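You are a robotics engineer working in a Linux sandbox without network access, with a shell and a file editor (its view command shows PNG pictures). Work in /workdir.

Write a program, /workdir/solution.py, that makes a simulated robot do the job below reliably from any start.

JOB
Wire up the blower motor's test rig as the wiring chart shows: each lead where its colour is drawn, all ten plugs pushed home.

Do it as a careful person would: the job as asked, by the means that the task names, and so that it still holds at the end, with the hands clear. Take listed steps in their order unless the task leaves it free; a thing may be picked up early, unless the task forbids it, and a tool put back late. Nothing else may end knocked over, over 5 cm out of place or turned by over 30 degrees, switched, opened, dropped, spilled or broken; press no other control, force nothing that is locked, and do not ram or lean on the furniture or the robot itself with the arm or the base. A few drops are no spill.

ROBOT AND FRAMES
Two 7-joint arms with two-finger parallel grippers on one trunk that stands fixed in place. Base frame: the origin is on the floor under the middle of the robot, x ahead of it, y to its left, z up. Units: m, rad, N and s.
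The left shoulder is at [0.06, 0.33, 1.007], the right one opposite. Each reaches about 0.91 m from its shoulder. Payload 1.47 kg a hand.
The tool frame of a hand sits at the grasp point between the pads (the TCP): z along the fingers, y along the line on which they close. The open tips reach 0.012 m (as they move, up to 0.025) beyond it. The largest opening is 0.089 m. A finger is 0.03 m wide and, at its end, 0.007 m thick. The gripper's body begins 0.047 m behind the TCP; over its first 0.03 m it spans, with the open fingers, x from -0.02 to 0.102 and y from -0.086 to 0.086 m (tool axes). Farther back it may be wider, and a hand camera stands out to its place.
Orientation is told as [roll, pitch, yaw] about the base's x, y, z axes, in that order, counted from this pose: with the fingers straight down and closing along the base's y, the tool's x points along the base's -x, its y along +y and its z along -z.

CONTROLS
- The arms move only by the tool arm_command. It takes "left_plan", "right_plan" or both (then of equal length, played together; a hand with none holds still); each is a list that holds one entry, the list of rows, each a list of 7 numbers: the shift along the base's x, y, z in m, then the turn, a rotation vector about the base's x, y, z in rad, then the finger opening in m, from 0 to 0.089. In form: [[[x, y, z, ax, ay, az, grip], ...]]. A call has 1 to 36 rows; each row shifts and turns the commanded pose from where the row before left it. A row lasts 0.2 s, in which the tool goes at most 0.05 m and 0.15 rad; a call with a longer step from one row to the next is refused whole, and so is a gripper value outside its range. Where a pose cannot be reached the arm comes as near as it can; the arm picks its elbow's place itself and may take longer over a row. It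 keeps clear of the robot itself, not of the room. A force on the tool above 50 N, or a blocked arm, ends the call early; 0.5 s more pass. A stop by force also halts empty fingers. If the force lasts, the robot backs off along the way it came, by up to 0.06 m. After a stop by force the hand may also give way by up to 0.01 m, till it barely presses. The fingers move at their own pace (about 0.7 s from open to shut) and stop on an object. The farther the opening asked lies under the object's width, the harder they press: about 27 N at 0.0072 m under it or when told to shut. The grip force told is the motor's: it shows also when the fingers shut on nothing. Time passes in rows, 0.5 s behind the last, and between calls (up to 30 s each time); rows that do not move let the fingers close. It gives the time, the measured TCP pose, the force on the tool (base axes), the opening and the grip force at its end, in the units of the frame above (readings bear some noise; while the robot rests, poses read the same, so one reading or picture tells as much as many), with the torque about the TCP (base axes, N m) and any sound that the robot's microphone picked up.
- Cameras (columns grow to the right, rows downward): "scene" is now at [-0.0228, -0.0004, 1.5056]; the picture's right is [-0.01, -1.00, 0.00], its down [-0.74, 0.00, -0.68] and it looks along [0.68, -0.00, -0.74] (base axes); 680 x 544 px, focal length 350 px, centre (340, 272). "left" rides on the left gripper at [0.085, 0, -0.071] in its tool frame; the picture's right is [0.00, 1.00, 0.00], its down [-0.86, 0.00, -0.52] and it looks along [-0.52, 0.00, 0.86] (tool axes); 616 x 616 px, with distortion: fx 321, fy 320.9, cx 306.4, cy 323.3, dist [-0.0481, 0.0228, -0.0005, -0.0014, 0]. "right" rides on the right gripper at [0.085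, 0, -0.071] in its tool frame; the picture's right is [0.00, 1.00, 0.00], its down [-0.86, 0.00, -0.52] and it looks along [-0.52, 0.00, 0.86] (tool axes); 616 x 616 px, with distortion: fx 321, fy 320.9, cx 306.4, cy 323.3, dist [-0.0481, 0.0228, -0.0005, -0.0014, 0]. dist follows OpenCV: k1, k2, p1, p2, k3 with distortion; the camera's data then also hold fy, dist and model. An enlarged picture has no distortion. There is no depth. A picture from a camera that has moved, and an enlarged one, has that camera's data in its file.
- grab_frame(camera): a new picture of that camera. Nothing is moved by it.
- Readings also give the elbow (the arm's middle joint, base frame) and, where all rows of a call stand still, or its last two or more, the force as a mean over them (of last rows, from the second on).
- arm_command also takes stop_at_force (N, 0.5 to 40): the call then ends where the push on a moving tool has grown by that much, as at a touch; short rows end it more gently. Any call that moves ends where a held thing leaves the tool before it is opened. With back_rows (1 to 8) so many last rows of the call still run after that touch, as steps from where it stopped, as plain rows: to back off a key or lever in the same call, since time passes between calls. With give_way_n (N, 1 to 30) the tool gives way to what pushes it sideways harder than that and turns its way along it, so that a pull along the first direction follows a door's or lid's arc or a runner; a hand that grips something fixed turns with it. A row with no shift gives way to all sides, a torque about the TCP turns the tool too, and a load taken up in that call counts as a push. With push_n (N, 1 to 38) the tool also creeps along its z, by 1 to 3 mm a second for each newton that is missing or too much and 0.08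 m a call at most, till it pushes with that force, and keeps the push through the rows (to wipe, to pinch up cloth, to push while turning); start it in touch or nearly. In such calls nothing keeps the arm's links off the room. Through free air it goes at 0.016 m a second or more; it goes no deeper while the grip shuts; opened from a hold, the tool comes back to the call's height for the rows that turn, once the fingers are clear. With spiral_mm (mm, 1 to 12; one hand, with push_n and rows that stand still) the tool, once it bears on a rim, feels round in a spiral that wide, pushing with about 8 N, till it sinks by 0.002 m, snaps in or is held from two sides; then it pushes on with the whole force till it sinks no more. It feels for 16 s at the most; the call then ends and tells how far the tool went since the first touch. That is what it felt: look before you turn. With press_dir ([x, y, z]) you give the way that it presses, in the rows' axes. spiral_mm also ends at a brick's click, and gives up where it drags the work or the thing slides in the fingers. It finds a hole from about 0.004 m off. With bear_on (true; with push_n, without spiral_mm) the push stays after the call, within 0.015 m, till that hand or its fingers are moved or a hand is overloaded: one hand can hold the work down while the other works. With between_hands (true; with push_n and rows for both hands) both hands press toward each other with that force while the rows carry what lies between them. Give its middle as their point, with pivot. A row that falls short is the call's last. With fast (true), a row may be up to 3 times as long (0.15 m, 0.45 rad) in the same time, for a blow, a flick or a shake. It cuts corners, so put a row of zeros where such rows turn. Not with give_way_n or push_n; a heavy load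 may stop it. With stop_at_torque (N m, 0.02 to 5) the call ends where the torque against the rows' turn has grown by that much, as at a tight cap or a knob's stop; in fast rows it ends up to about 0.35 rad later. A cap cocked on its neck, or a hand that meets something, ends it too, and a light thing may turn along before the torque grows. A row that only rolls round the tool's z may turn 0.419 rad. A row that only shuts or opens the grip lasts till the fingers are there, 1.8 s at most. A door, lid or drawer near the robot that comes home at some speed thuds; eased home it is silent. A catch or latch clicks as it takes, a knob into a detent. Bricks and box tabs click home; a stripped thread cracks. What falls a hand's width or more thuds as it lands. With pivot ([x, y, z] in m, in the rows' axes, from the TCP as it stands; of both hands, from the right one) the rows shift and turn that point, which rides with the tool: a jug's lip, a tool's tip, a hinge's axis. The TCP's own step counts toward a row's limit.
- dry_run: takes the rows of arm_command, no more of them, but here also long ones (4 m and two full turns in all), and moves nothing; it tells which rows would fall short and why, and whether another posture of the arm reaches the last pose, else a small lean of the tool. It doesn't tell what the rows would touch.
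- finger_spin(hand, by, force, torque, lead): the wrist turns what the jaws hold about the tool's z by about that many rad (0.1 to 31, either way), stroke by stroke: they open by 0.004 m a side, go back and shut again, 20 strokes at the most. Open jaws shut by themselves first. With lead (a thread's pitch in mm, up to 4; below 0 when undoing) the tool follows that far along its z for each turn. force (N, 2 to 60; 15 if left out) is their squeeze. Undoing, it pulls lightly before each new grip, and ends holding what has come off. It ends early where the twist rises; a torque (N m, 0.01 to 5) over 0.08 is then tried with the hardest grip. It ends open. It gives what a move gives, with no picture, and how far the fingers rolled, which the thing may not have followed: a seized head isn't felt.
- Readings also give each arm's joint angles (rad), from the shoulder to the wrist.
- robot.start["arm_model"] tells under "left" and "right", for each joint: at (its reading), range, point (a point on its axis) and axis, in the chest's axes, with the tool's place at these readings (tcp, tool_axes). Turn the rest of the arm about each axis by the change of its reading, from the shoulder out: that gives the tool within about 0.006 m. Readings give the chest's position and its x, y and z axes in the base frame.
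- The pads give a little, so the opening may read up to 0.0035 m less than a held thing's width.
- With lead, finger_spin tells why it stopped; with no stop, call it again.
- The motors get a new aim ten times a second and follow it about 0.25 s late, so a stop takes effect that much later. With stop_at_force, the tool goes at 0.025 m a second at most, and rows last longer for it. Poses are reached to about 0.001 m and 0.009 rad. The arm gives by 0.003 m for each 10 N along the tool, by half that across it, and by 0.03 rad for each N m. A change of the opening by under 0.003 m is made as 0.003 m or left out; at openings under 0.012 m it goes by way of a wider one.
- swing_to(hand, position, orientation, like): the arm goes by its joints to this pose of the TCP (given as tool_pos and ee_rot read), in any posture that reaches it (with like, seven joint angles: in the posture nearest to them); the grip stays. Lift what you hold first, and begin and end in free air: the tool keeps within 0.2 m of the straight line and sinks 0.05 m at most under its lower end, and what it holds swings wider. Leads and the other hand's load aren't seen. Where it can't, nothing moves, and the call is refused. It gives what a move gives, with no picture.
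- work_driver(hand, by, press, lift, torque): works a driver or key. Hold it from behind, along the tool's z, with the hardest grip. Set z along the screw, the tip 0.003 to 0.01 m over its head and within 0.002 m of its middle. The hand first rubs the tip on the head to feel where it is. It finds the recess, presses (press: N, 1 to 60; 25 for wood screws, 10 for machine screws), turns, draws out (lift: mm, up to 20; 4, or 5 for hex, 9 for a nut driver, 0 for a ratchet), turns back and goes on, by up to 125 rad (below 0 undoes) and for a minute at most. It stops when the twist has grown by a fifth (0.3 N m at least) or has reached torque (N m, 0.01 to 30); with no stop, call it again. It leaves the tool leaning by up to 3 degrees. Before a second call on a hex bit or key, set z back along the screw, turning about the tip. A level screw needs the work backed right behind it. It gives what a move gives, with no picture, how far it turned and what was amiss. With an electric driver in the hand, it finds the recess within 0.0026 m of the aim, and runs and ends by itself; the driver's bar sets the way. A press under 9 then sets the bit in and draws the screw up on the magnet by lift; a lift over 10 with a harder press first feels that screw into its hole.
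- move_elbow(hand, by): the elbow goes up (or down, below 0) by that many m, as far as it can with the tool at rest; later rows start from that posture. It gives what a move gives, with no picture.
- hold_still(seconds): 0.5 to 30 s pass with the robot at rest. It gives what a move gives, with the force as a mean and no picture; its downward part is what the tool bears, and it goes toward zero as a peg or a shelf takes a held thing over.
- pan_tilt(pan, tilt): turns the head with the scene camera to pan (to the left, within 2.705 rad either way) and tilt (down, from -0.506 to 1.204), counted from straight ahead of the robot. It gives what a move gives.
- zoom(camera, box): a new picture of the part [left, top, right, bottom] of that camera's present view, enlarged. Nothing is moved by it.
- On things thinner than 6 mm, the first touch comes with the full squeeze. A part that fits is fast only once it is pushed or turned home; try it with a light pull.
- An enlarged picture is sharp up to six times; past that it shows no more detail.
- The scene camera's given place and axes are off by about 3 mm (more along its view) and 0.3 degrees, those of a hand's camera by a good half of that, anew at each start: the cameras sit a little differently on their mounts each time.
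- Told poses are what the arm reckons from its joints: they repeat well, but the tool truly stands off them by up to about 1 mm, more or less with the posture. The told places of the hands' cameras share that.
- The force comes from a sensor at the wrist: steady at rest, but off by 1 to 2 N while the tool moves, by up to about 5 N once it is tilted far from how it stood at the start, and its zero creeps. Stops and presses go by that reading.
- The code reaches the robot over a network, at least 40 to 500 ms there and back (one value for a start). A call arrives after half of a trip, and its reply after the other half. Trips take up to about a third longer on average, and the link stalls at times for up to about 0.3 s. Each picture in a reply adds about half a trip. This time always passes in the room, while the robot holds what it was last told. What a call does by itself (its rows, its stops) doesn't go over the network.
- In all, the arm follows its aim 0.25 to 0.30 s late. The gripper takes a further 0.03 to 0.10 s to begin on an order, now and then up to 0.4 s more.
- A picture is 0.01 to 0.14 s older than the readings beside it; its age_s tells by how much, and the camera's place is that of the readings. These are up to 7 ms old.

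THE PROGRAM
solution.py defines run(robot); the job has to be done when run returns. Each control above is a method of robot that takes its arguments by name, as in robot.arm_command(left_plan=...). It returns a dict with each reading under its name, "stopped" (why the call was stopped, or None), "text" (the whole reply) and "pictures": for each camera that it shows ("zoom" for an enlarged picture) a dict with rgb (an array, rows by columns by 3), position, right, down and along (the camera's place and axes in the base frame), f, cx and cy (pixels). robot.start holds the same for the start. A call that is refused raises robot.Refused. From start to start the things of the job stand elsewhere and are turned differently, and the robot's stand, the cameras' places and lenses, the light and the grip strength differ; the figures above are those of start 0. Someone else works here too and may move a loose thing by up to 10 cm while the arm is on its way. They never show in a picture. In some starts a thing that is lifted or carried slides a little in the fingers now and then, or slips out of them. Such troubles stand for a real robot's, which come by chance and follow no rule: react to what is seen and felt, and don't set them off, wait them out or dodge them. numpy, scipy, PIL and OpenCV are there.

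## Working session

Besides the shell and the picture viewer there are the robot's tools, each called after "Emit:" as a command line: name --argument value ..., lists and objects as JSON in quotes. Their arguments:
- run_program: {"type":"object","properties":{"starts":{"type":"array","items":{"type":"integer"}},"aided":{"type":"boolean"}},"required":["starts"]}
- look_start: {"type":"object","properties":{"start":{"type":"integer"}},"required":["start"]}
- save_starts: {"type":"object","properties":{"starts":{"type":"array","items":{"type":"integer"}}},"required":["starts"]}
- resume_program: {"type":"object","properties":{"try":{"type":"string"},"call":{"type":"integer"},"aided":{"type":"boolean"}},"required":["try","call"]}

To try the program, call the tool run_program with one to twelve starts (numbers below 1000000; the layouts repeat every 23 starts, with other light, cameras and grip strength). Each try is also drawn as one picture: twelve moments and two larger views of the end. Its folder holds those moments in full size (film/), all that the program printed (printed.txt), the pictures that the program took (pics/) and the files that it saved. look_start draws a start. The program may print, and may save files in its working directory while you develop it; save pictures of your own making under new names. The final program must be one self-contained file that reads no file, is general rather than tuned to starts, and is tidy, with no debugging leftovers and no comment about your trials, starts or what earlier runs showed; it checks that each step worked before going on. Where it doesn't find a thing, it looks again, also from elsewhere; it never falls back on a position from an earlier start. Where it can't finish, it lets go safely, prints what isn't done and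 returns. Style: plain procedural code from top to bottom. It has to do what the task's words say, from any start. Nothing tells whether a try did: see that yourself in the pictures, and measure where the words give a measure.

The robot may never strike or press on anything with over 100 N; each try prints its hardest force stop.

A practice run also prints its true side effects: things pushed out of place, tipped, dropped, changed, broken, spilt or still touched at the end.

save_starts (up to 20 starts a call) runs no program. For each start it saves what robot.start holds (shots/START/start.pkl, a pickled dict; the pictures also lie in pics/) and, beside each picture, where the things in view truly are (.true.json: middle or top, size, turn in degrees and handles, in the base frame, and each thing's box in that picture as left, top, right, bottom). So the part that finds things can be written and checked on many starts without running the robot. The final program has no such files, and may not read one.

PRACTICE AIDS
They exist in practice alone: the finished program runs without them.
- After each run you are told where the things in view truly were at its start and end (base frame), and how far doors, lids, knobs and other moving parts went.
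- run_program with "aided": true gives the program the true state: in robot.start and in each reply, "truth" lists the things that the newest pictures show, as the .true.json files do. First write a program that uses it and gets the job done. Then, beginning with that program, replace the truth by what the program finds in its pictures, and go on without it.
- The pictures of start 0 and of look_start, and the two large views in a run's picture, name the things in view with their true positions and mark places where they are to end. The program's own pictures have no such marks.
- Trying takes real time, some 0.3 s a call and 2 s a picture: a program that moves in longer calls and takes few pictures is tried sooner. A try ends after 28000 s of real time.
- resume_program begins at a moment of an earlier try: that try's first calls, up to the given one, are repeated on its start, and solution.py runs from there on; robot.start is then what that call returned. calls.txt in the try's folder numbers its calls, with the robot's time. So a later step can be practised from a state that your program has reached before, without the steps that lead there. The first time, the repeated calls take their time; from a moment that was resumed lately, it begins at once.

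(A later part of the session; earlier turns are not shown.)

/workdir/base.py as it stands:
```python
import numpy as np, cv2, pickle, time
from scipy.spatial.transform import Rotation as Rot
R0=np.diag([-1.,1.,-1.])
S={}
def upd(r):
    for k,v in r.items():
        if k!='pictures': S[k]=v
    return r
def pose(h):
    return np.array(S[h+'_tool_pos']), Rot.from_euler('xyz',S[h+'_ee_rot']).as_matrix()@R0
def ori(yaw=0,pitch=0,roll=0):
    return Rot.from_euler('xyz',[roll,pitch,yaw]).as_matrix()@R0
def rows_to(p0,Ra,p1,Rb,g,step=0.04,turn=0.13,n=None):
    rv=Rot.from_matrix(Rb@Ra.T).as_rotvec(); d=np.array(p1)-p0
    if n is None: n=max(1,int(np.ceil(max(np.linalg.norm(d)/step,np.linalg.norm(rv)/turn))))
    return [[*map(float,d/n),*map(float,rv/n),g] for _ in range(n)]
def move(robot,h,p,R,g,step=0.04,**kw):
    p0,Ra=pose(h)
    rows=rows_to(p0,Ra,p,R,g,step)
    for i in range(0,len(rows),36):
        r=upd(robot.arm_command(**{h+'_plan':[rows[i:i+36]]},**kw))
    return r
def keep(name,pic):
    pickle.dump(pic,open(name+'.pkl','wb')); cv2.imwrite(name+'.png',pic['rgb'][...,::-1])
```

View /workdir/runs/003_start0/film.png

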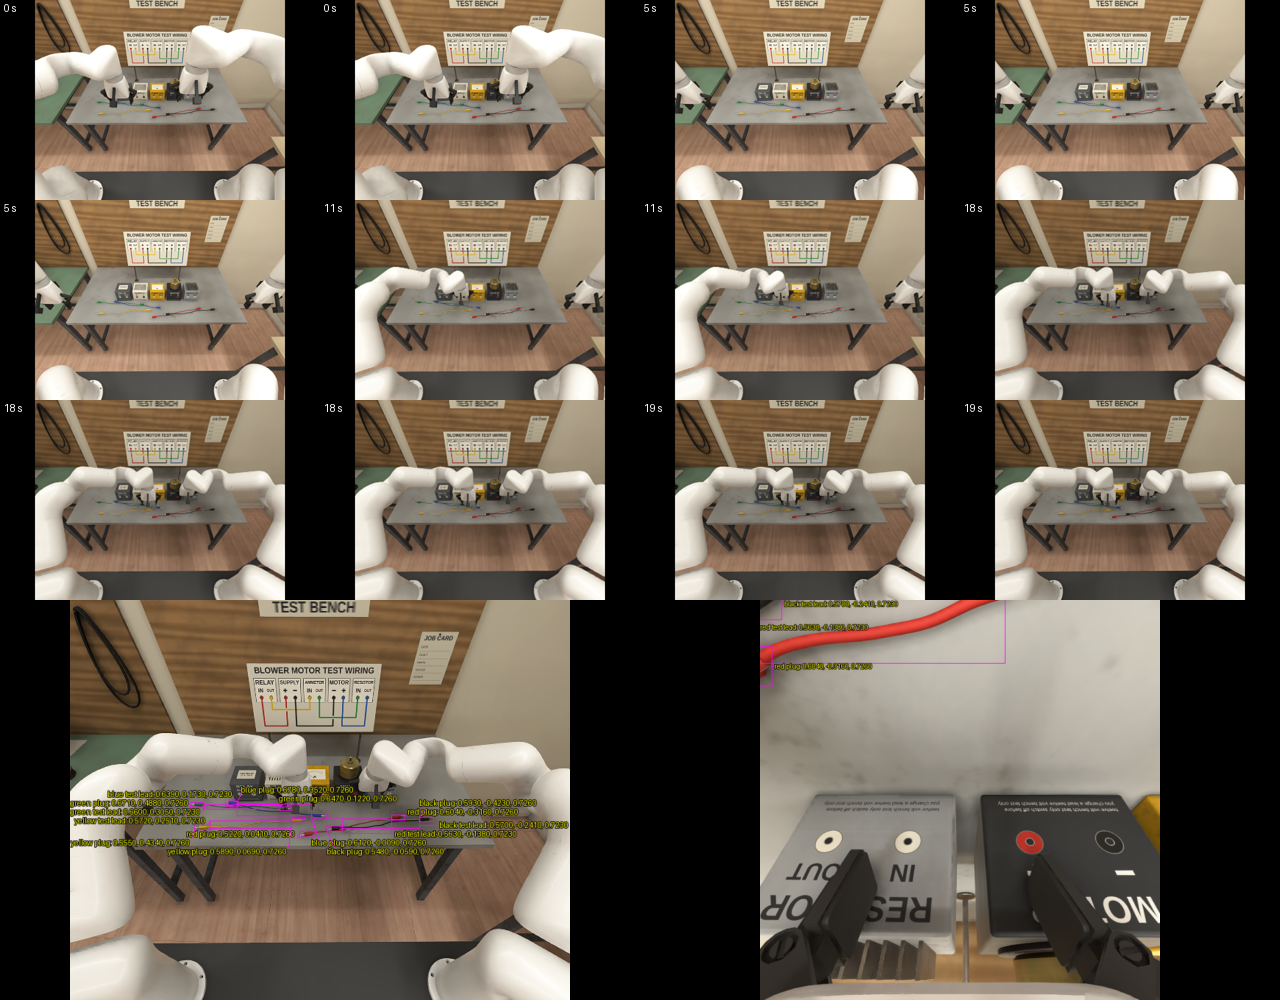

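```bash
cd /workdir; cat > mont.py <<'EOF'
import sys,cv2,numpy as np
out=sys.argv[1]; cols=int(sys.argv[2]); H=int(sys.argv[3]); ims=[]
for f in sys.argv[4:]:
    im=cv2.imread(f); im=cv2.resize(im,(int(im.shape[1]*H/im.shape[0]),H),interpolation=cv2.INTER_AREA if H<im.shape[0] else cv2.INTER_CUBIC)
    cv2.putText(im,f.split('/')[-1][:-4],(3,14),0,0.5,(255,0,255),1); ims.append(im)
W=max(i.shape[1] for i in ims)
ims=[np.pad(i,((0,0),(0,W-i.shape[1]),(0,0))) for i in ims]
while len(ims)%cols: ims.append(ims[0]*0)
cv2.imwrite(out,np.vstack([np.hstack(ims[i:i+cols]) for i in range(0,len(ims),cols)]))
EOF
cd runs/003_start0; python3 ../../mont.py ../../v/a.png 3 616 chart.png boxes.png hands.png l1.png l1z.png l2.png; python3 ../../mont.py ../../v/b.png 2 616 l3.png l4.png l4z.png r2.png; cat pics/011_left.json pics/013_left.json pics/019_right.json
```

```text
{"position": [0.568, 0.1201, 0.8361], "right": [-0.0068, 1.0, 0.0029], "down": [0.6257, 0.002, 0.78], "along": [0.78, 0.0072, -0.6257], "f": 321.0, "cx": 306.4, "cy": 323.3, "fy": 320.9, "dist": [-0.0481, 0.0228, -0.0005, -0.0014, 0], "model": "radial", "age_s": 0.029}{"position": [0.5674, 0.1156, 0.8399], "right": [-0.0384, 0.9991, 0.0184], "down": [0.6214, 0.0095, 0.7834], "along": [0.7826, 0.0415, -0.6211], "f": 321.0, "cx": 306.4, "cy": 323.3, "fy": 320.9, "dist": [-0.0481, 0.0228, -0.0005, -0.0014, 0], "model": "radial", "age_s": 0.03}{"position": [0.5683, -0.1989, 0.839], "right": [0.0101, 0.9999, -0.0101], "down": [0.632, 0.0014, 0.7749], "along": [0.7749, -0.0143, -0.6319], "f": 321.0, "cx": 306.4, "cy": 323.3, "fy": 320.9, "dist": [-0.0481, 0.0228, -0.0005, -0.0014, 0], "model": "radial", "age_s": 0.053}
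```

View /workdir/v/a.png

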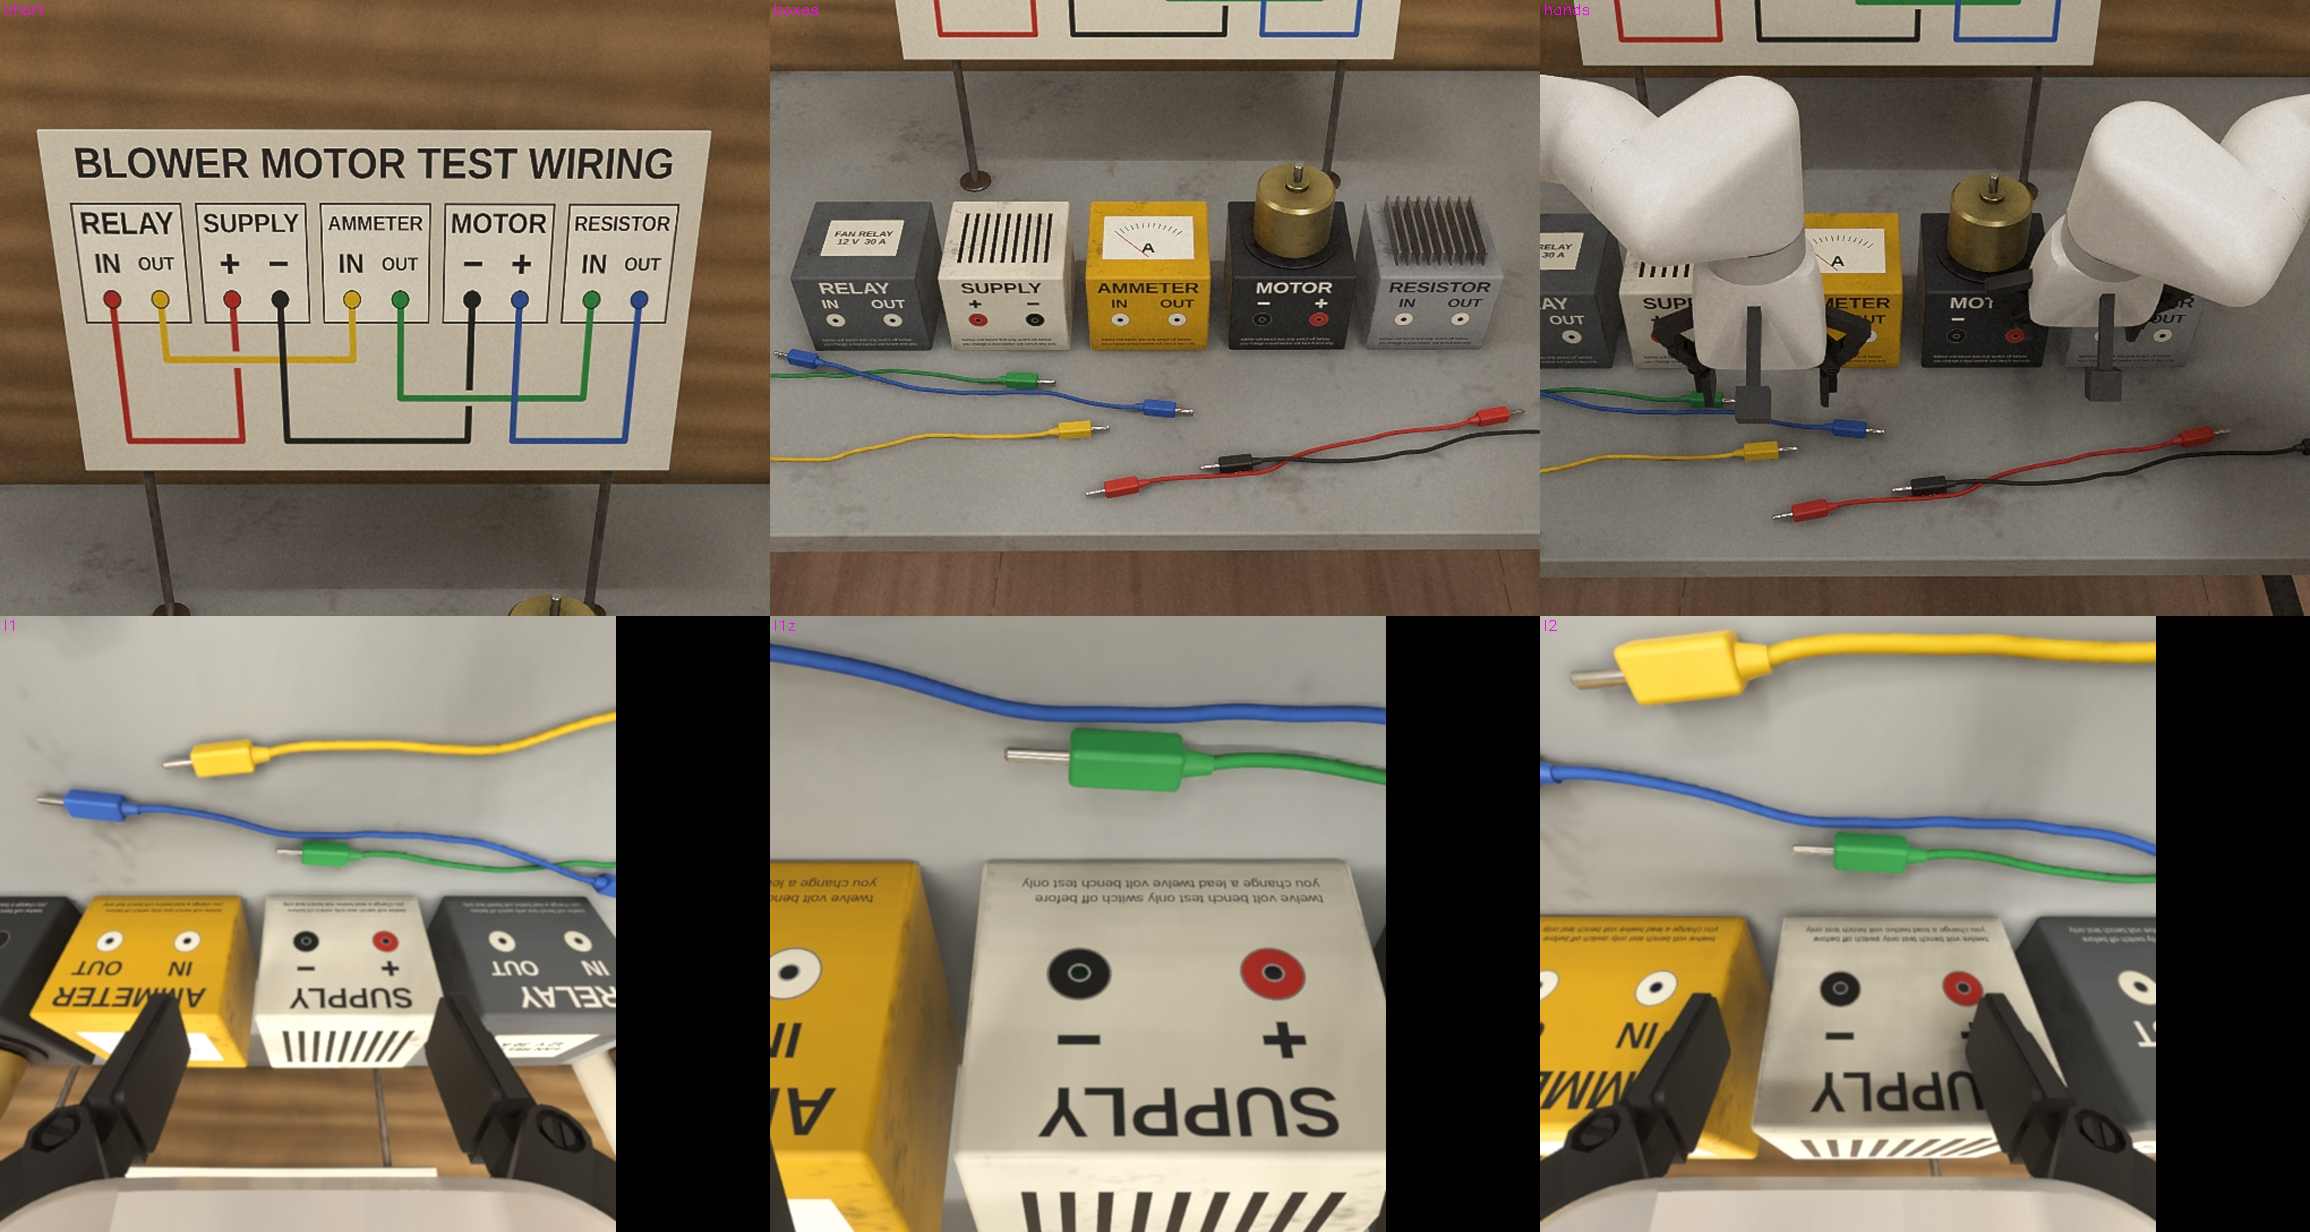

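View /workdir/v/b.png

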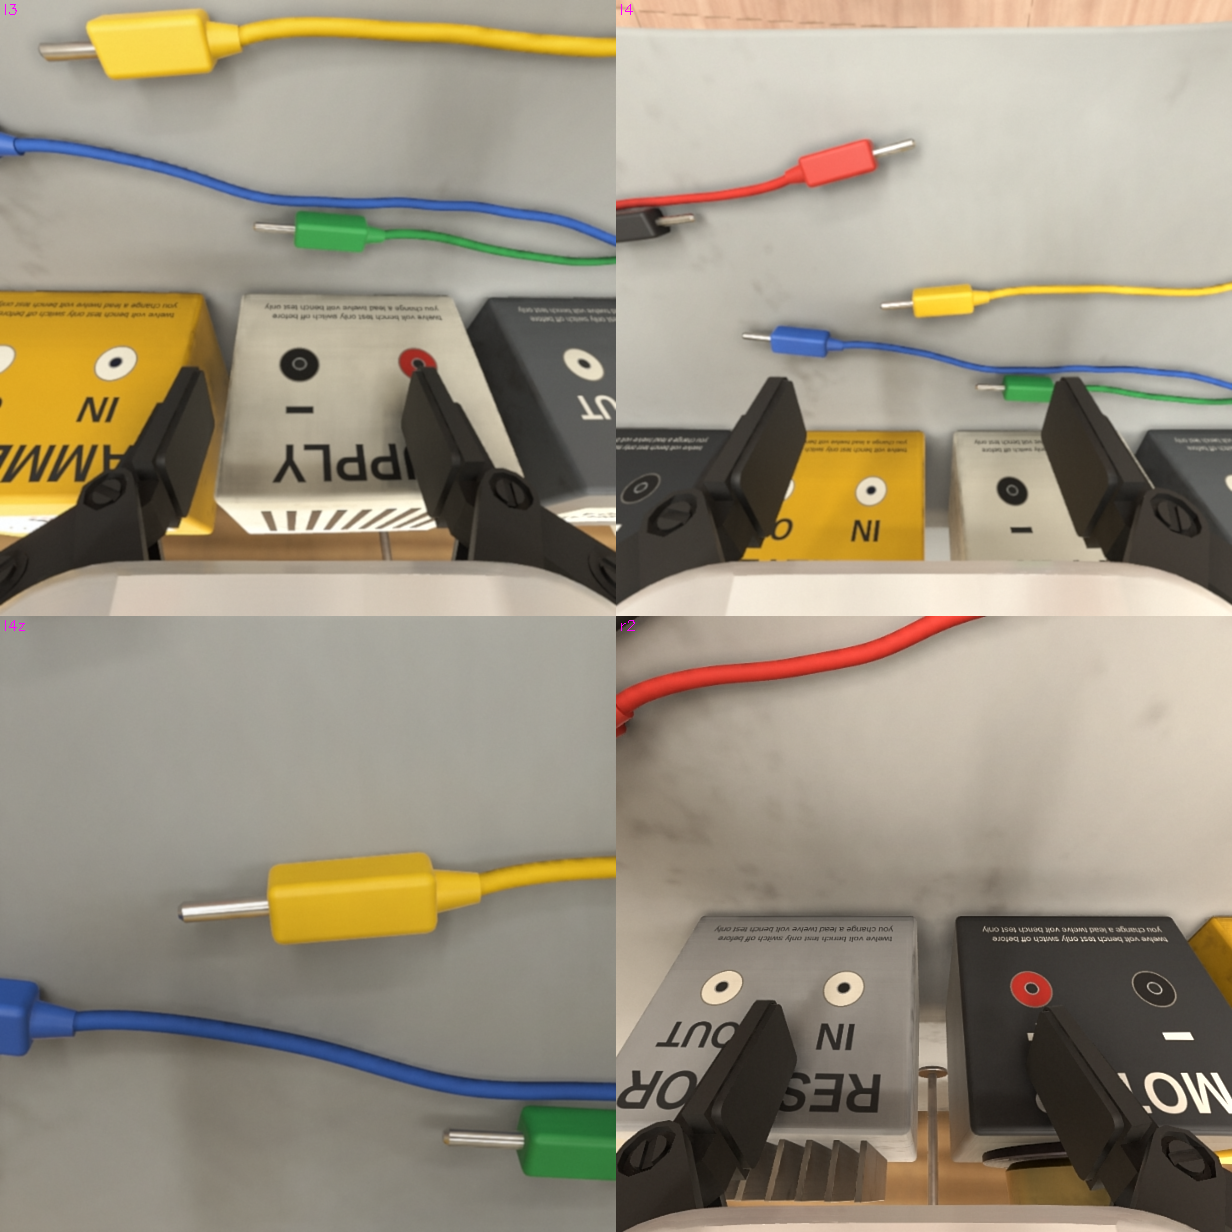

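```bash
cd /workdir; cat > geo.py <<'EOF'
import numpy as np,cv2,pickle
def ray(p,u,v):
    K=np.array([[p['f'],0,p['cx']],[0,p.get('fy',p['f']),p['cy']],[0,0,1]])
    n=cv2.undistortPoints(np.array([[[u,v]]],float),K,np.array(p.get('dist',[0]*5),float))[0,0]
    d=n[0]*np.array(p['right'])+n[1]*np.array(p['down'])+np.array(p['along'])
    return np.array(p['position']),d/np.linalg.norm(d)
def hit(p,u,v,ax,val):
    o,d=ray(p,u,v); return o+d*(val-o[ax])/d[ax]
def tri(L):
    A=np.zeros((3,3));b=np.zeros(3)
    for p,u,v in L:
        o,d=ray(p,u,v);M=np.eye(3)-np.outer(d,d);A+=M;b+=M@o
    return np.linalg.solve(A,b)
EOF
python3 -c "
from geo import *
np.set_printoptions(precision=4,suppress=True)
L=lambda n:pickle.load(open('runs/003_start0/'+n+'.pkl','rb'))
z=L('l1z');b=L('boxes');l2=L('l2');l4=L('l4');r2=L('r2');l4z=L('l4z')
print('bottom',hit(z,218,245,2,.72),hit(z,575,245,2,.72))
print('sock',tri([(z,309,357),(l2,300,372),(l4,396,491)]),tri([(z,502,357),(l2,422,372)]))
X=hit(z,218,245,2,.72)[0]
print('top',hit(z,186,540,0,X))
print('ring',hit(z,278,357,0,X),hit(z,341,357,0,X),'hole',hit(z,299,357,0,X),hit(z,319,357,0,X))
s=544/616
for u in [836,892,978,1034,1120,1177,1262,1318,1403,1460]: print(hit(b,(u-770)*s,320*s,0,X))
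print('r',hit(r2,85,301,2,.72),hit(r2,560,301,2,.72))
print('plug',[hit(l4z,u,v,2,.726) for u,v in [(180,296),(270,291),(436,279),(480,268)]])
print('boxback',hit(b,(812-770)*s,202*s,2,.81))
print('table edge',hit(b,300,535*s,2,.72))
"

```

```text
bottom [0.6932 0.0897 0.72  ] [0.693  0.2025 0.72  ]
sock [0.6902 0.1185 0.7658] [0.6925 0.173  0.7641]
top [0.6932 0.089  0.8182]
ring [0.6932 0.1098 0.7636] [0.6932 0.1276 0.7636] hole [0.6932 0.1158 0.7636] [0.6932 0.1214 0.7636]
[0.6932 0.3154 0.7621]
[0.6932 0.262  0.7618]
[0.6932 0.1799 0.7613]
[0.6932 0.1264 0.761 ]
[0.6932 0.0442 0.7606]
[ 0.6932 -0.0103  0.7603]
[ 0.6932 -0.0917  0.7599]
[ 0.6932 -0.1454  0.7596]
[ 0.6932 -0.227   0.7592]
[ 0.6932 -0.2818  0.7589]
r [ 0.695  -0.3241  0.72  ] [ 0.6947 -0.0626  0.72  ]
plug [array([0.5917, 0.0461, 0.726 ]), array([0.5907, 0.0628, 0.726 ]), array([0.5883, 0.0932, 0.726 ]), array([0.5861, 0.1011, 0.726 ])]
boxback [0.8102 0.3522 0.81  ]
table edge [0.4788 0.0487 0.72  ]
```

```bash
cd /workdir; cat > kin.py <<'EOF'
import numpy as np,pickle
from scipy.spatial.transform import Rotation as Rot
from scipy.optimize import least_squares
R0=np.diag([-1.,1.,-1.])
def ori(yaw=0,pitch=0,roll=0):
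    return Rot.from_euler('xyz',[roll,pitch,yaw]).as_matrix()@R0
st=pickle.load(open('/workdir/shots/0/start.pkl','rb'))
AM=st['arm_model']; CH=np.array(st['chest position'])
def rot(a,t):
    K=np.array([[0,-a[2],a[1]],[a[2],0,-a[0]],[-a[1],a[0],0]]); return np.eye(3)+np.sin(t)*K+(1-np.cos(t))*K@K
def fk(h,q):
    m=AM[h]; R=np.eye(3); t=np.zeros(3); pts=[]; axs=[]
    for i in range(7):
        a=np.array(m['axis'][i]); a=a/np.linalg.norm(a); p=np.array(m['point'][i])
        pts.append(R@p+t+CH); axs.append(R@a)
        Q=rot(a,q[i]-m['at'][i]); t=t+R@(p-Q@p); R=R@Q
    return R@np.array(m['tcp'])+t+CH, R@np.array(m['tool_axes']).T, np.array(pts), np.array(axs)
def ik(h,p,R,q0,margin=0.05,it=60):
    rg=np.array(AM[h]['range']); lo=rg[:,0]+margin; hi=rg[:,1]-margin
    q=np.clip(np.array(q0,float),lo,hi)
    for _ in range(it):
        pp,RR,pts,axs=fk(h,q)
        e=np.r_[p-pp,0.3*Rot.from_matrix(R@RR.T).as_rotvec()]
        if np.linalg.norm(e)<2e-4: break
        J=np.vstack([np.cross(axs,pp-pts).T,0.3*axs.T]); free=np.ones(7,bool)
        for k in range(3):
            Jf=J*free; dq=Jf.T@np.linalg.solve(Jf@Jf.T+2e-4*np.eye(6),e)
            bad=((q<=lo)&(dq<0))|((q>=hi)&(dq>0))
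            if not bad.any(): break
            free&=~bad
        dq*=min(1,0.3/max(1e-9,abs(dq).max())); q=np.clip(q+dq,lo,hi)
    return q,np.linalg.norm(e)
if __name__=='__main__':
    np.set_printoptions(precision=2,suppress=True,linewidth=200)
    print(fk('left',[2.676,-0.578,-2.199,1.963,-1.049,0.672,-2.03])[:2])
    for th in (0,10,20):
      for roll in (0,-15):
        print('tilt',th,'roll',roll)
        for y in np.arange(-0.2,0.46,0.08):
            out=[]
            for x in (0.66,0.70):
                q,e=ik('left',np.array([x,y,0.785]),ori(0,-np.radians(th),np.radians(roll)),[1.5,-0.5,-1.5,2,-0.6,1,-2.5])
                out.append(f'{e*1000:5.1f} {q}')
            print(f'{y:.2f}',*out)
EOF
python3 kin.py
```

```text
(array([0.62, 0.12, 0.86]), array([[-0.92, -0.  ,  0.38],
       [-0.  ,  1.  ,  0.  ],
       [-0.38,  0.  , -0.92]]))
tilt 0 roll 0
-0.20 241.5 [ 3.   -1.46 -1.72  1.1  -1.46  1.31 -1.77] 255.6 [ 3.   -1.48 -1.71  1.04 -1.49  1.29 -1.82]
-0.12 150.6 [ 3.   -1.46 -1.7   1.1  -1.45  1.38 -1.92] 170.8 [ 3.   -1.47 -1.7   1.03 -1.46  1.35 -1.97]
-0.04  59.6 [ 3.   -1.46 -1.68  1.1  -1.44  1.47 -2.07]  88.4 [ 3.   -1.47 -1.69  1.02 -1.45  1.43 -2.12]
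0.04   0.1 [ 3.   -1.22 -2.04  1.19 -1.05  1.3  -2.25]  12.5 [ 3.   -1.53 -1.57  1.   -1.54  1.57 -2.28]
0.12   0.2 [ 2.86 -1.03 -2.22  1.41 -0.85  1.13 -2.37]   0.1 [ 2.97 -1.13 -2.25  1.15 -0.85  1.22 -2.45]
0.20   0.0 [ 2.68 -0.97 -2.2   1.53 -0.86  1.09 -2.46]   0.1 [ 2.78 -1.07 -2.23  1.3  -0.86  1.17 -2.53]
0.28   0.1 [ 2.51 -0.95 -2.19  1.6  -0.86  1.06 -2.57]   0.0 [ 2.62 -1.05 -2.22  1.37 -0.86  1.15 -2.63]
0.36   0.0 [ 2.37 -0.94 -2.19  1.6  -0.86  1.06 -2.7 ]   0.1 [ 2.49 -1.04 -2.22  1.38 -0.86  1.14 -2.76]
0.44   0.0 [ 2.27 -0.97 -2.19  1.56 -0.86  1.08 -2.84]   0.1 [ 2.4  -1.06 -2.22  1.32 -0.86  1.16 -2.89]
tilt 0 roll -15
-0.20 187.6 [ 3.   -1.51 -1.74  1.11 -1.4   1.11 -1.88] 207.1 [ 3.   -1.53 -1.72  1.04 -1.42  1.09 -1.93]
-0.12  87.4 [ 3.   -1.51 -1.69  1.11 -1.37  1.2  -2.04] 113.4 [ 3.   -1.52 -1.69  1.03 -1.38  1.17 -2.09]
-0.04   0.1 [ 3.   -1.44 -1.77  1.12 -1.21  1.23 -2.22]  38.4 [ 3.   -1.49 -1.73  1.   -1.26  1.24 -2.26]
0.04   0.0 [ 2.88 -1.11 -2.17  1.39 -0.74  0.96 -2.4 ]   0.1 [ 2.99 -1.21 -2.18  1.12 -0.73  1.07 -2.49]
0.12   0.0 [ 2.68 -1.06 -2.14  1.53 -0.73  0.94 -2.49]   0.1 [ 2.79 -1.15 -2.15  1.29 -0.73  1.03 -2.56]
0.20   0.1 [ 2.51 -1.04 -2.11  1.6  -0.73  0.94 -2.61]   0.0 [ 2.62 -1.13 -2.14  1.38 -0.72  1.03 -2.66]
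0.28   0.0 [ 2.36 -1.03 -2.1   1.62 -0.72  0.97 -2.74]   0.1 [ 2.48 -1.12 -2.13  1.4  -0.71  1.06 -2.78]
0.36   0.0 [ 2.24 -1.05 -2.09  1.59 -0.71  1.03 -2.88]   0.1 [ 2.37 -1.13 -2.12  1.35 -0.7   1.11 -2.91]
0.44   0.0 [ 2.15 -1.1  -2.07  1.49 -0.73  1.12 -3.  ]   0.2 [ 2.26 -1.25 -2.    1.23 -0.84  1.25 -3.  ]
tilt 10 roll 0
-0.20 231.8 [ 3.   -1.45 -1.74  1.17 -1.6   1.3  -1.7 ] 247.1 [ 3.   -1.47 -1.73  1.11 -1.63  1.27 -1.75]
-0.12 135.6 [ 3.   -1.44 -1.73  1.19 -1.58  1.34 -1.84] 157.1 [ 3.   -1.47 -1.72  1.11 -1.6   1.31 -1.9 ]
-0.04  30.9 [ 3.   -1.45 -1.7   1.22 -1.57  1.4  -1.99]  66.6 [ 3.   -1.46 -1.72  1.11 -1.57  1.36 -2.05]
0.04   0.2 [ 3.   -1.01 -2.26  1.44 -1.    0.99 -2.15]   0.1 [ 3.   -1.23 -2.06  1.19 -1.2   1.17 -2.2 ]
0.12   0.0 [ 2.81 -0.93 -2.25  1.62 -0.98  0.9  -2.23]   0.0 [ 2.88 -1.03 -2.27  1.41 -0.98  0.97 -2.31]
0.20   0.0 [ 2.62 -0.88 -2.23  1.73 -0.98  0.84 -2.33]   0.0 [ 2.69 -0.98 -2.25  1.53 -0.98  0.92 -2.4 ]
0.28   0.0 [ 2.44 -0.86 -2.21  1.79 -0.98  0.81 -2.46]   0.1 [ 2.53 -0.95 -2.23  1.6  -0.97  0.88 -2.51]
0.36   0.0 [ 2.29 -0.86 -2.2   1.8  -0.97  0.8  -2.6 ]   0.0 [ 2.39 -0.96 -2.22  1.61 -0.96  0.87 -2.65]
0.44   0.2 [ 2.16 -0.9  -2.19  1.75 -0.96  0.82 -2.76]   0.0 [ 2.27 -0.99 -2.21  1.56 -0.94  0.89 -2.8 ]
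tilt 10 roll -15
-0.20 173.4 [ 3.   -1.51 -1.74  1.18 -1.57  1.07 -1.82] 195.2 [ 3.   -1.53 -1.73  1.09 -1.58  1.05 -1.88]
-0.12  67.6 [ 3.   -1.5  -1.72  1.2  -1.51  1.12 -1.98]  99.0 [ 3.   -1.52 -1.71  1.1  -1.52  1.1  -2.04]
-0.04   0.0 [ 3.   -1.16 -2.14  1.37 -1.01  0.84 -2.17]   0.2 [ 3.   -1.52 -1.69  1.1  -1.45  1.17 -2.21]
0.04   0.1 [ 2.84 -1.02 -2.22  1.58 -0.88  0.71 -2.29]   0.0 [ 2.91 -1.12 -2.21  1.37 -0.86  0.81 -2.38]
0.12   0.0 [ 2.63 -0.98 -2.18  1.71 -0.86  0.68 -2.4 ]   0.0 [ 2.71 -1.07 -2.18  1.51 -0.85  0.77 -2.47]
0.20   0.0 [ 2.44 -0.96 -2.14  1.79 -0.84  0.68 -2.53]   0.2 [ 2.53 -1.05 -2.15  1.59 -0.84  0.77 -2.59]
0.28   0.0 [ 2.27 -0.97 -2.11  1.81 -0.82  0.71 -2.69]   0.0 [ 2.37 -1.05 -2.13  1.62 -0.81  0.79 -2.73]
0.36   0.1 [ 2.13 -1.   -2.09  1.78 -0.8   0.77 -2.85]   0.0 [ 2.25 -1.08 -2.11  1.58 -0.79  0.84 -2.88]
0.44   0.0 [ 2.03 -1.05 -2.07  1.69 -0.78  0.85 -3.  ]   0.1 [ 2.14 -1.16 -2.04  1.49 -0.83  0.95 -3.  ]
tilt 20 roll 0
-0.20 213.4 [ 3.   -1.44 -1.77  1.27 -1.74  1.28 -1.62] 230.8 [ 3.   -1.47 -1.76  1.19 -1.77  1.25 -1.68]
-0.12 110.1 [ 3.   -1.43 -1.77  1.31 -1.72  1.28 -1.76] 134.0 [ 3.   -1.46 -1.76  1.21 -1.74  1.26 -1.82]
-0.04   0.2 [ 3.   -1.39 -1.78  1.36 -1.69  1.29 -1.88]  35.5 [ 3.   -1.48 -1.7   1.21 -1.76  1.32 -1.96]
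0.04   0.0 [ 3.   -0.91 -2.34  1.6  -1.16  0.79 -1.96]   0.1 [ 3.   -1.06 -2.26  1.41 -1.22  0.89 -2.04]
0.12   0.0 [ 2.81 -0.83 -2.33  1.76 -1.17  0.69 -2.03]   0.1 [ 2.85 -0.94 -2.33  1.59 -1.15  0.75 -2.12]
0.20   0.0 [ 2.62 -0.78 -2.32  1.87 -1.17  0.61 -2.14]   0.0 [ 2.67 -0.89 -2.32  1.7  -1.14  0.68 -2.22]
0.28   0.0 [ 2.44 -0.76 -2.3   1.93 -1.15  0.55 -2.28]   0.1 [ 2.5  -0.87 -2.3   1.76 -1.13  0.63 -2.35]
0.36   0.0 [ 2.26 -0.78 -2.27  1.94 -1.13  0.53 -2.45]   0.0 [ 2.34 -0.88 -2.28  1.77 -1.1   0.6  -2.51]
0.44   0.2 [ 2.1  -0.84 -2.23  1.9  -1.1   0.54 -2.64]   0.0 [ 2.2  -0.93 -2.25  1.73 -1.07  0.62 -2.69]
tilt 20 roll -15
-0.20 139.4 [ 3.   -1.49 -1.79  1.29 -1.72  1.   -1.75] 171.3 [ 3.   -1.52 -1.77  1.18 -1.73  1.   -1.81]
-0.12  36.3 [ 3.   -1.53 -1.7   1.3  -1.75  1.09 -1.9 ]  72.1 [ 3.   -1.51 -1.76  1.2  -1.67  1.01 -1.96]
-0.04   0.1 [ 3.   -1.07 -2.25  1.52 -1.18  0.63 -2.  ]   0.1 [ 3.   -1.24 -2.11  1.32 -1.26  0.77 -2.09]
0.04   0.0 [ 2.86 -0.92 -2.33  1.71 -1.05  0.48 -2.12]   0.0 [ 2.89 -1.03 -2.3   1.53 -1.03  0.56 -2.22]
0.12   0.0 [ 2.66 -0.88 -2.29  1.84 -1.03  0.42 -2.25]   0.0 [ 2.69 -0.99 -2.27  1.67 -1.01  0.52 -2.33]
0.20   0.0 [ 2.44 -0.87 -2.24  1.92 -1.    0.41 -2.41]   0.1 [ 2.5  -0.98 -2.22  1.75 -0.98  0.5  -2.48]
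0.28   0.0 [ 2.24 -0.9  -2.17  1.95 -0.97  0.44 -2.6 ]   0.0 [ 2.32 -1.   -2.18  1.78 -0.94  0.52 -2.65]
0.36   0.1 [ 2.07 -0.96 -2.12  1.93 -0.92  0.5  -2.79]   0.0 [ 2.17 -1.04 -2.13  1.75 -0.9   0.58 -2.83]
0.44   0.1 [ 1.94 -1.03 -2.07  1.85 -0.88  0.6  -2.98]   0.1 [ 2.05 -1.11 -2.09  1.67 -0.87  0.67 -3.  ]
```

```bash
cd /workdir; cat >> base.py <<'EOF'
def show(tag,h,r=None):
    print(tag,S['clock'],S[h+'_tool_pos'],S[h+'_ee_rot'],'F',S[h+'_contact_force'],'T',S[h+'_ft_torque'],'g',S[h+'_finger_gap'],S[h+'_finger_force'],'q',S[h+'_joint angles'],S['stopped'],
      {k:v for k,v in (r or {}).items() if not any(k.endswith(e) for e in ('pos','rot','force','torque','gap','angles','elbow','text','truth','clock','pictures','stopped','axes','position','tilt','z of'))})
def eul(R): return [float(v) for v in Rot.from_matrix(R@R0.T).as_euler('xyz')]
EOF
cat base.py > solution.py; cat >> solution.py <<'EOF'
def run(robot):
    upd(robot.start); h='left'
    r=upd(robot.swing_to(hand='left',position=[0.5,0.4,0.92],orientation=[0,0,0],like=[-1.3,0.6,1.6,2.0,-0.6,1.2,-2.7])); show('swing',h,r)
    r=upd(robot.swing_to(hand='right',position=[0.45,-0.45,0.95],orientation=[0,0,0],like=[-1.3,0.6,1.6,2.0,-0.6,1.2,-2.7])); show('swing','right',r)
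    th=np.radians(12); yaw=np.radians(95); a=np.array([np.cos(yaw),np.sin(yaw),0])
    c=np.array([0.555,0.434,0.726]); front=c+a*0.0065
    R=ori(yaw,-th)
    tip=front-a*(0.004+0.015*np.cos(th)); tip[2]=0.721+0.015*np.sin(th)
    p=tip-0.025*R[:,2]
    r=move(robot,h,p+[0,0,0.05],R,0.026); show('above',h,r)
    keep('above',robot.grab_frame(camera=h)['pictures'][h])
    r=move(robot,h,p+[0,0,0.006],R,0.026); show('near',h,r)
    r=move(robot,h,p-[0,0,0.006],R,0.026,step=0.002,stop_at_force=4); show('touch',h,r)
    r=move(robot,h,p,R,0.026); show('at',h,r)
    keep('at',robot.grab_frame(camera=h)['pictures'][h])
    r=move(robot,h,p,R,0.0); show('shut',h,r)
    keep('shut',robot.grab_frame(camera=h)['pictures'][h])
    r=move(robot,h,p+[0,0,0.05],R,0.0); show('lift',h,r)
    keep('lift',robot.grab_frame(camera=h)['pictures'][h])
    pin=R.T@(front+a*0.017-p); print('pin',pin)
    R=ori(0,-th); sock=np.array([0.692,0.2265+0.028,0.764])
    r=move(robot,h,sock-[0.04,0,0]-R@pin,R,0.0); show('pre',h,r)
    keep('pre',robot.grab_frame(camera=h)['pictures'][h])
    keep('prez',robot.zoom(camera=h,box=[206,330,406,530])['pictures']['zoom'])
    r=move(robot,h,sock-[0.012,0,0]-R@pin,R,0.0); show('pre2',h,r)
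    keep('pre2',robot.grab_frame(camera=h)['pictures'][h])
    keep('pre2z',robot.zoom(camera=h,box=[206,330,406,530])['pictures']['zoom'])
    keep('sc',robot.zoom(camera='scene',box=[150,180,400,350])['pictures']['zoom'])
    print([t for t in S['truth'] if 'yellow' in t['name']])
EOF
```

```text
(no output)
```

Emit:
run_program --starts '[0]' --aided true

```text
start 0: the program ran to its end; ended at 24 s after 19 calls; force stops 0; side effects: rig yellow lead a is still touched; picture: runs/004_start0/film.png
truly, at the start (base frame, m): green test lead middle [0.66, 0.305, 0.723]; green plug middle [0.671, 0.488, 0.726], turned -4.0 degrees; green plug middle [0.647, 0.122, 0.726], turned 176.0 degrees; red test lead middle [0.563, -0.138, 0.723]; red plug middle [0.522, 0.041, 0.726], turned 13.0 degrees; red plug middle [0.604, -0.316, 0.726], turned -167.0 degrees; blue test lead middle [0.639, 0.173, 0.723]; blue plug middle [0.678, 0.352, 0.726], turned -17.0 degrees; blue plug middle [0.612, -0.009, 0.726], turned 173.0 degrees; black test lead middle [0.57, -0.241, 0.723]; black plug middle [0.548, -0.059, 0.726], turned 6.0 degrees; black plug middle [0.593, -0.423, 0.726], turned -173.0 degrees; yellow test lead middle [0.572, 0.251, 0.723]; yellow plug middle [0.555, 0.434, 0.726], turned 5.0 degrees; yellow plug middle [0.589, 0.069, 0.726], turned -175.0 degrees
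truly, at the end (base frame, m): green test lead middle [0.66, 0.305, 0.723]; green plug middle [0.671, 0.488, 0.726], turned -4.0 degrees; green plug middle [0.647, 0.122, 0.726], turned 176.0 degrees; red test lead middle [0.563, -0.138, 0.723]; red plug middle [0.522, 0.041, 0.726], turned 13.0 degrees; red plug middle [0.604, -0.316, 0.726], turned -167.0 degrees; blue test lead middle [0.639, 0.173, 0.723]; blue plug middle [0.678, 0.352, 0.726], turned -17.0 degrees; blue plug middle [0.612, -0.009, 0.726], turned 173.0 degrees; black test lead middle [0.57, -0.241, 0.723]; black plug middle [0.548, -0.059, 0.726], turned 6.0 degrees; black plug middle [0.593, -0.423, 0.726], turned -173.0 degrees; yellow test lead middle [0.555, 0.186, 0.731]; yellow plug middle [0.658, 0.255, 0.763], turned -90.0 degrees; yellow plug middle [0.602, 0.036, 0.726], turned -150.0 degrees
0] T [0.02, 0.02, 0.0] g 0.0888 0.1 q [-1.672, 0.632, 1.691, 2.168, -0.688, 1.161, -2.78] None {}
swing 7.6 [0.45, -0.4506, 0.9503] [0.005, 0.002, 0.0] F [0.0, 0.0, 0.1] T [-0.01, 0.01, -0.01] g 0.0888 0.0 q [-1.855, 0.99, 1.92, 2.208, -0.904, 1.473, -2.717] None {}
above 10.9 [0.5566, 0.417, 0.7978] [0.003, -0.211, 1.661] F [0.1, -0.3, -0.1] T [0.06, -0.01, 0.0] g 0.0256 0.1 q [-0.888, 0.539, 0.846, 2.053, -0.815, 0.897, -1.016] None {}
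near 12.3 [0.5558, 0.4159, 0.7544] [0.002, -0.208, 1.658] F [0.3, -0.5, 0.1] T [0.04, 0.02, 0.0] g 0.0256 0.0 q [-0.841, 0.637, 0.78, 2.049, -0.927, 0.84, -0.935] None {}
touch 14.2 [0.556, 0.4172, 0.7475] [0.0, -0.206, 1.66] F [0.1, -0.2, 0.5] T [0.05, -0.01, 0.01] g 0.0256 0.1 q [-0.833, 0.651, 0.763, 2.046, -0.942, 0.827, -0.927] stopped in row 6 (left hand): the force on the tool changed by as much as was asked; the commanded pose now lies on the row's line, as far along as the tool got {'stopped in row 6 (left hand)': "the force on the tool changed by as much as was asked; the commanded pose now lies on the row's line, as far along as the tool got"}
at 15.1 [0.5571, 0.4163, 0.7484] [0.0, -0.208, 1.658] F [0.0, -0.1, 0.0] T [0.02, -0.01, 0.0] g 0.0256 0.0 q [-0.829, 0.651, 0.764, 2.044, -0.939, 0.831, -0.927] None {}
shut 16.8 [0.5561, 0.4168, 0.7486] [0.0, -0.214, 1.66] F [0.1, -0.4, 0.7] T [0.03, 0.01, 0.0] g 0.012 27.1 q [-0.826, 0.646, 0.761, 2.046, -0.946, 0.833, -0.92] None {}
lift 18.4 [0.5563, 0.4161, 0.7988] [-0.003, -0.207, 1.651] F [-0.1, -0.1, 0.0] T [0.02, -0.04, -0.01] g 0.012 26.2 q [-0.895, 0.532, 0.85, 2.061, -0.815, 0.883, -1.023] None {}
pin [-3.52838399e-02  6.37811522e-17  3.05764571e-02]
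pre 22.0 [0.6111, 0.2554, 0.7872] [-0.005, -0.211, 0.009] F [0.1, -0.1, 0.0] T [0.03, 0.01, -0.01] g 0.012 26.4 q [-0.831, 0.805, 1.056, 2.007, -1.121, 0.759, -2.264] None {}
pre2 23.5 [0.6391, 0.2549, 0.7856] [0.005, -0.208, -0.004] F [-0.3, -0.7, 0.2] T [0.11, -0.04, 0.01] g 0.012 26.9 q [-0.756, 0.86, 1.021, 1.888, -1.11, 0.805, -2.313] None {}
[{'name': 'yellow test lead', 'centre': [0.555, 0.186, 0.731], 'corners': [[0.534, 0.248, 0.731], [0.579, 0.073, 0.725], [0.588, 0.062, 0.726], [0.629, 0.255, 0.759]], 'top_z': 0.759}, {'name': 'yellow plug', 'centre': [0.658, 0.255, 0.762], 'size': [0.012, 0.012, 0.047], 'yaw': -90.0, 'tilt': 98, 'foot_top_z': [0.753, 0.772]}, {'name': 'yellow plug', 'centre': [0.602, 0.036, 0.726], 'size': [0.012, 0.012, 0.047], 'yaw': -150.0, 'tilt': 90, 'foot_top_z': [0.72, 0.732]}]
```

```bash
cd /workdir/runs/004_start0; python3 ../../mont.py ../../v/a.png 3 500 above.png at.png shut.png lift.png pre.png prez.png pre2.png pre2z.png sc.png; cat calls.txt
```

```text
1 3.5 s swing_to
2 7.6 s swing_to
3 10.9 s arm_command
4 11.1 s grab_frame
5 12.3 s arm_command
6 14.2 s arm_command
7 15.1 s arm_command
8 15.3 s grab_frame
9 16.8 s arm_command
10 17.0 s grab_frame
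11 18.4 s arm_command
12 18.6 s grab_frame
13 22.0 s arm_command
14 22.2 s grab_frame
15 22.5 s zoom
16 23.5 s arm_command
17 23.7 s grab_frame
18 24.0 s zoom
19 24.2 s zoom
```

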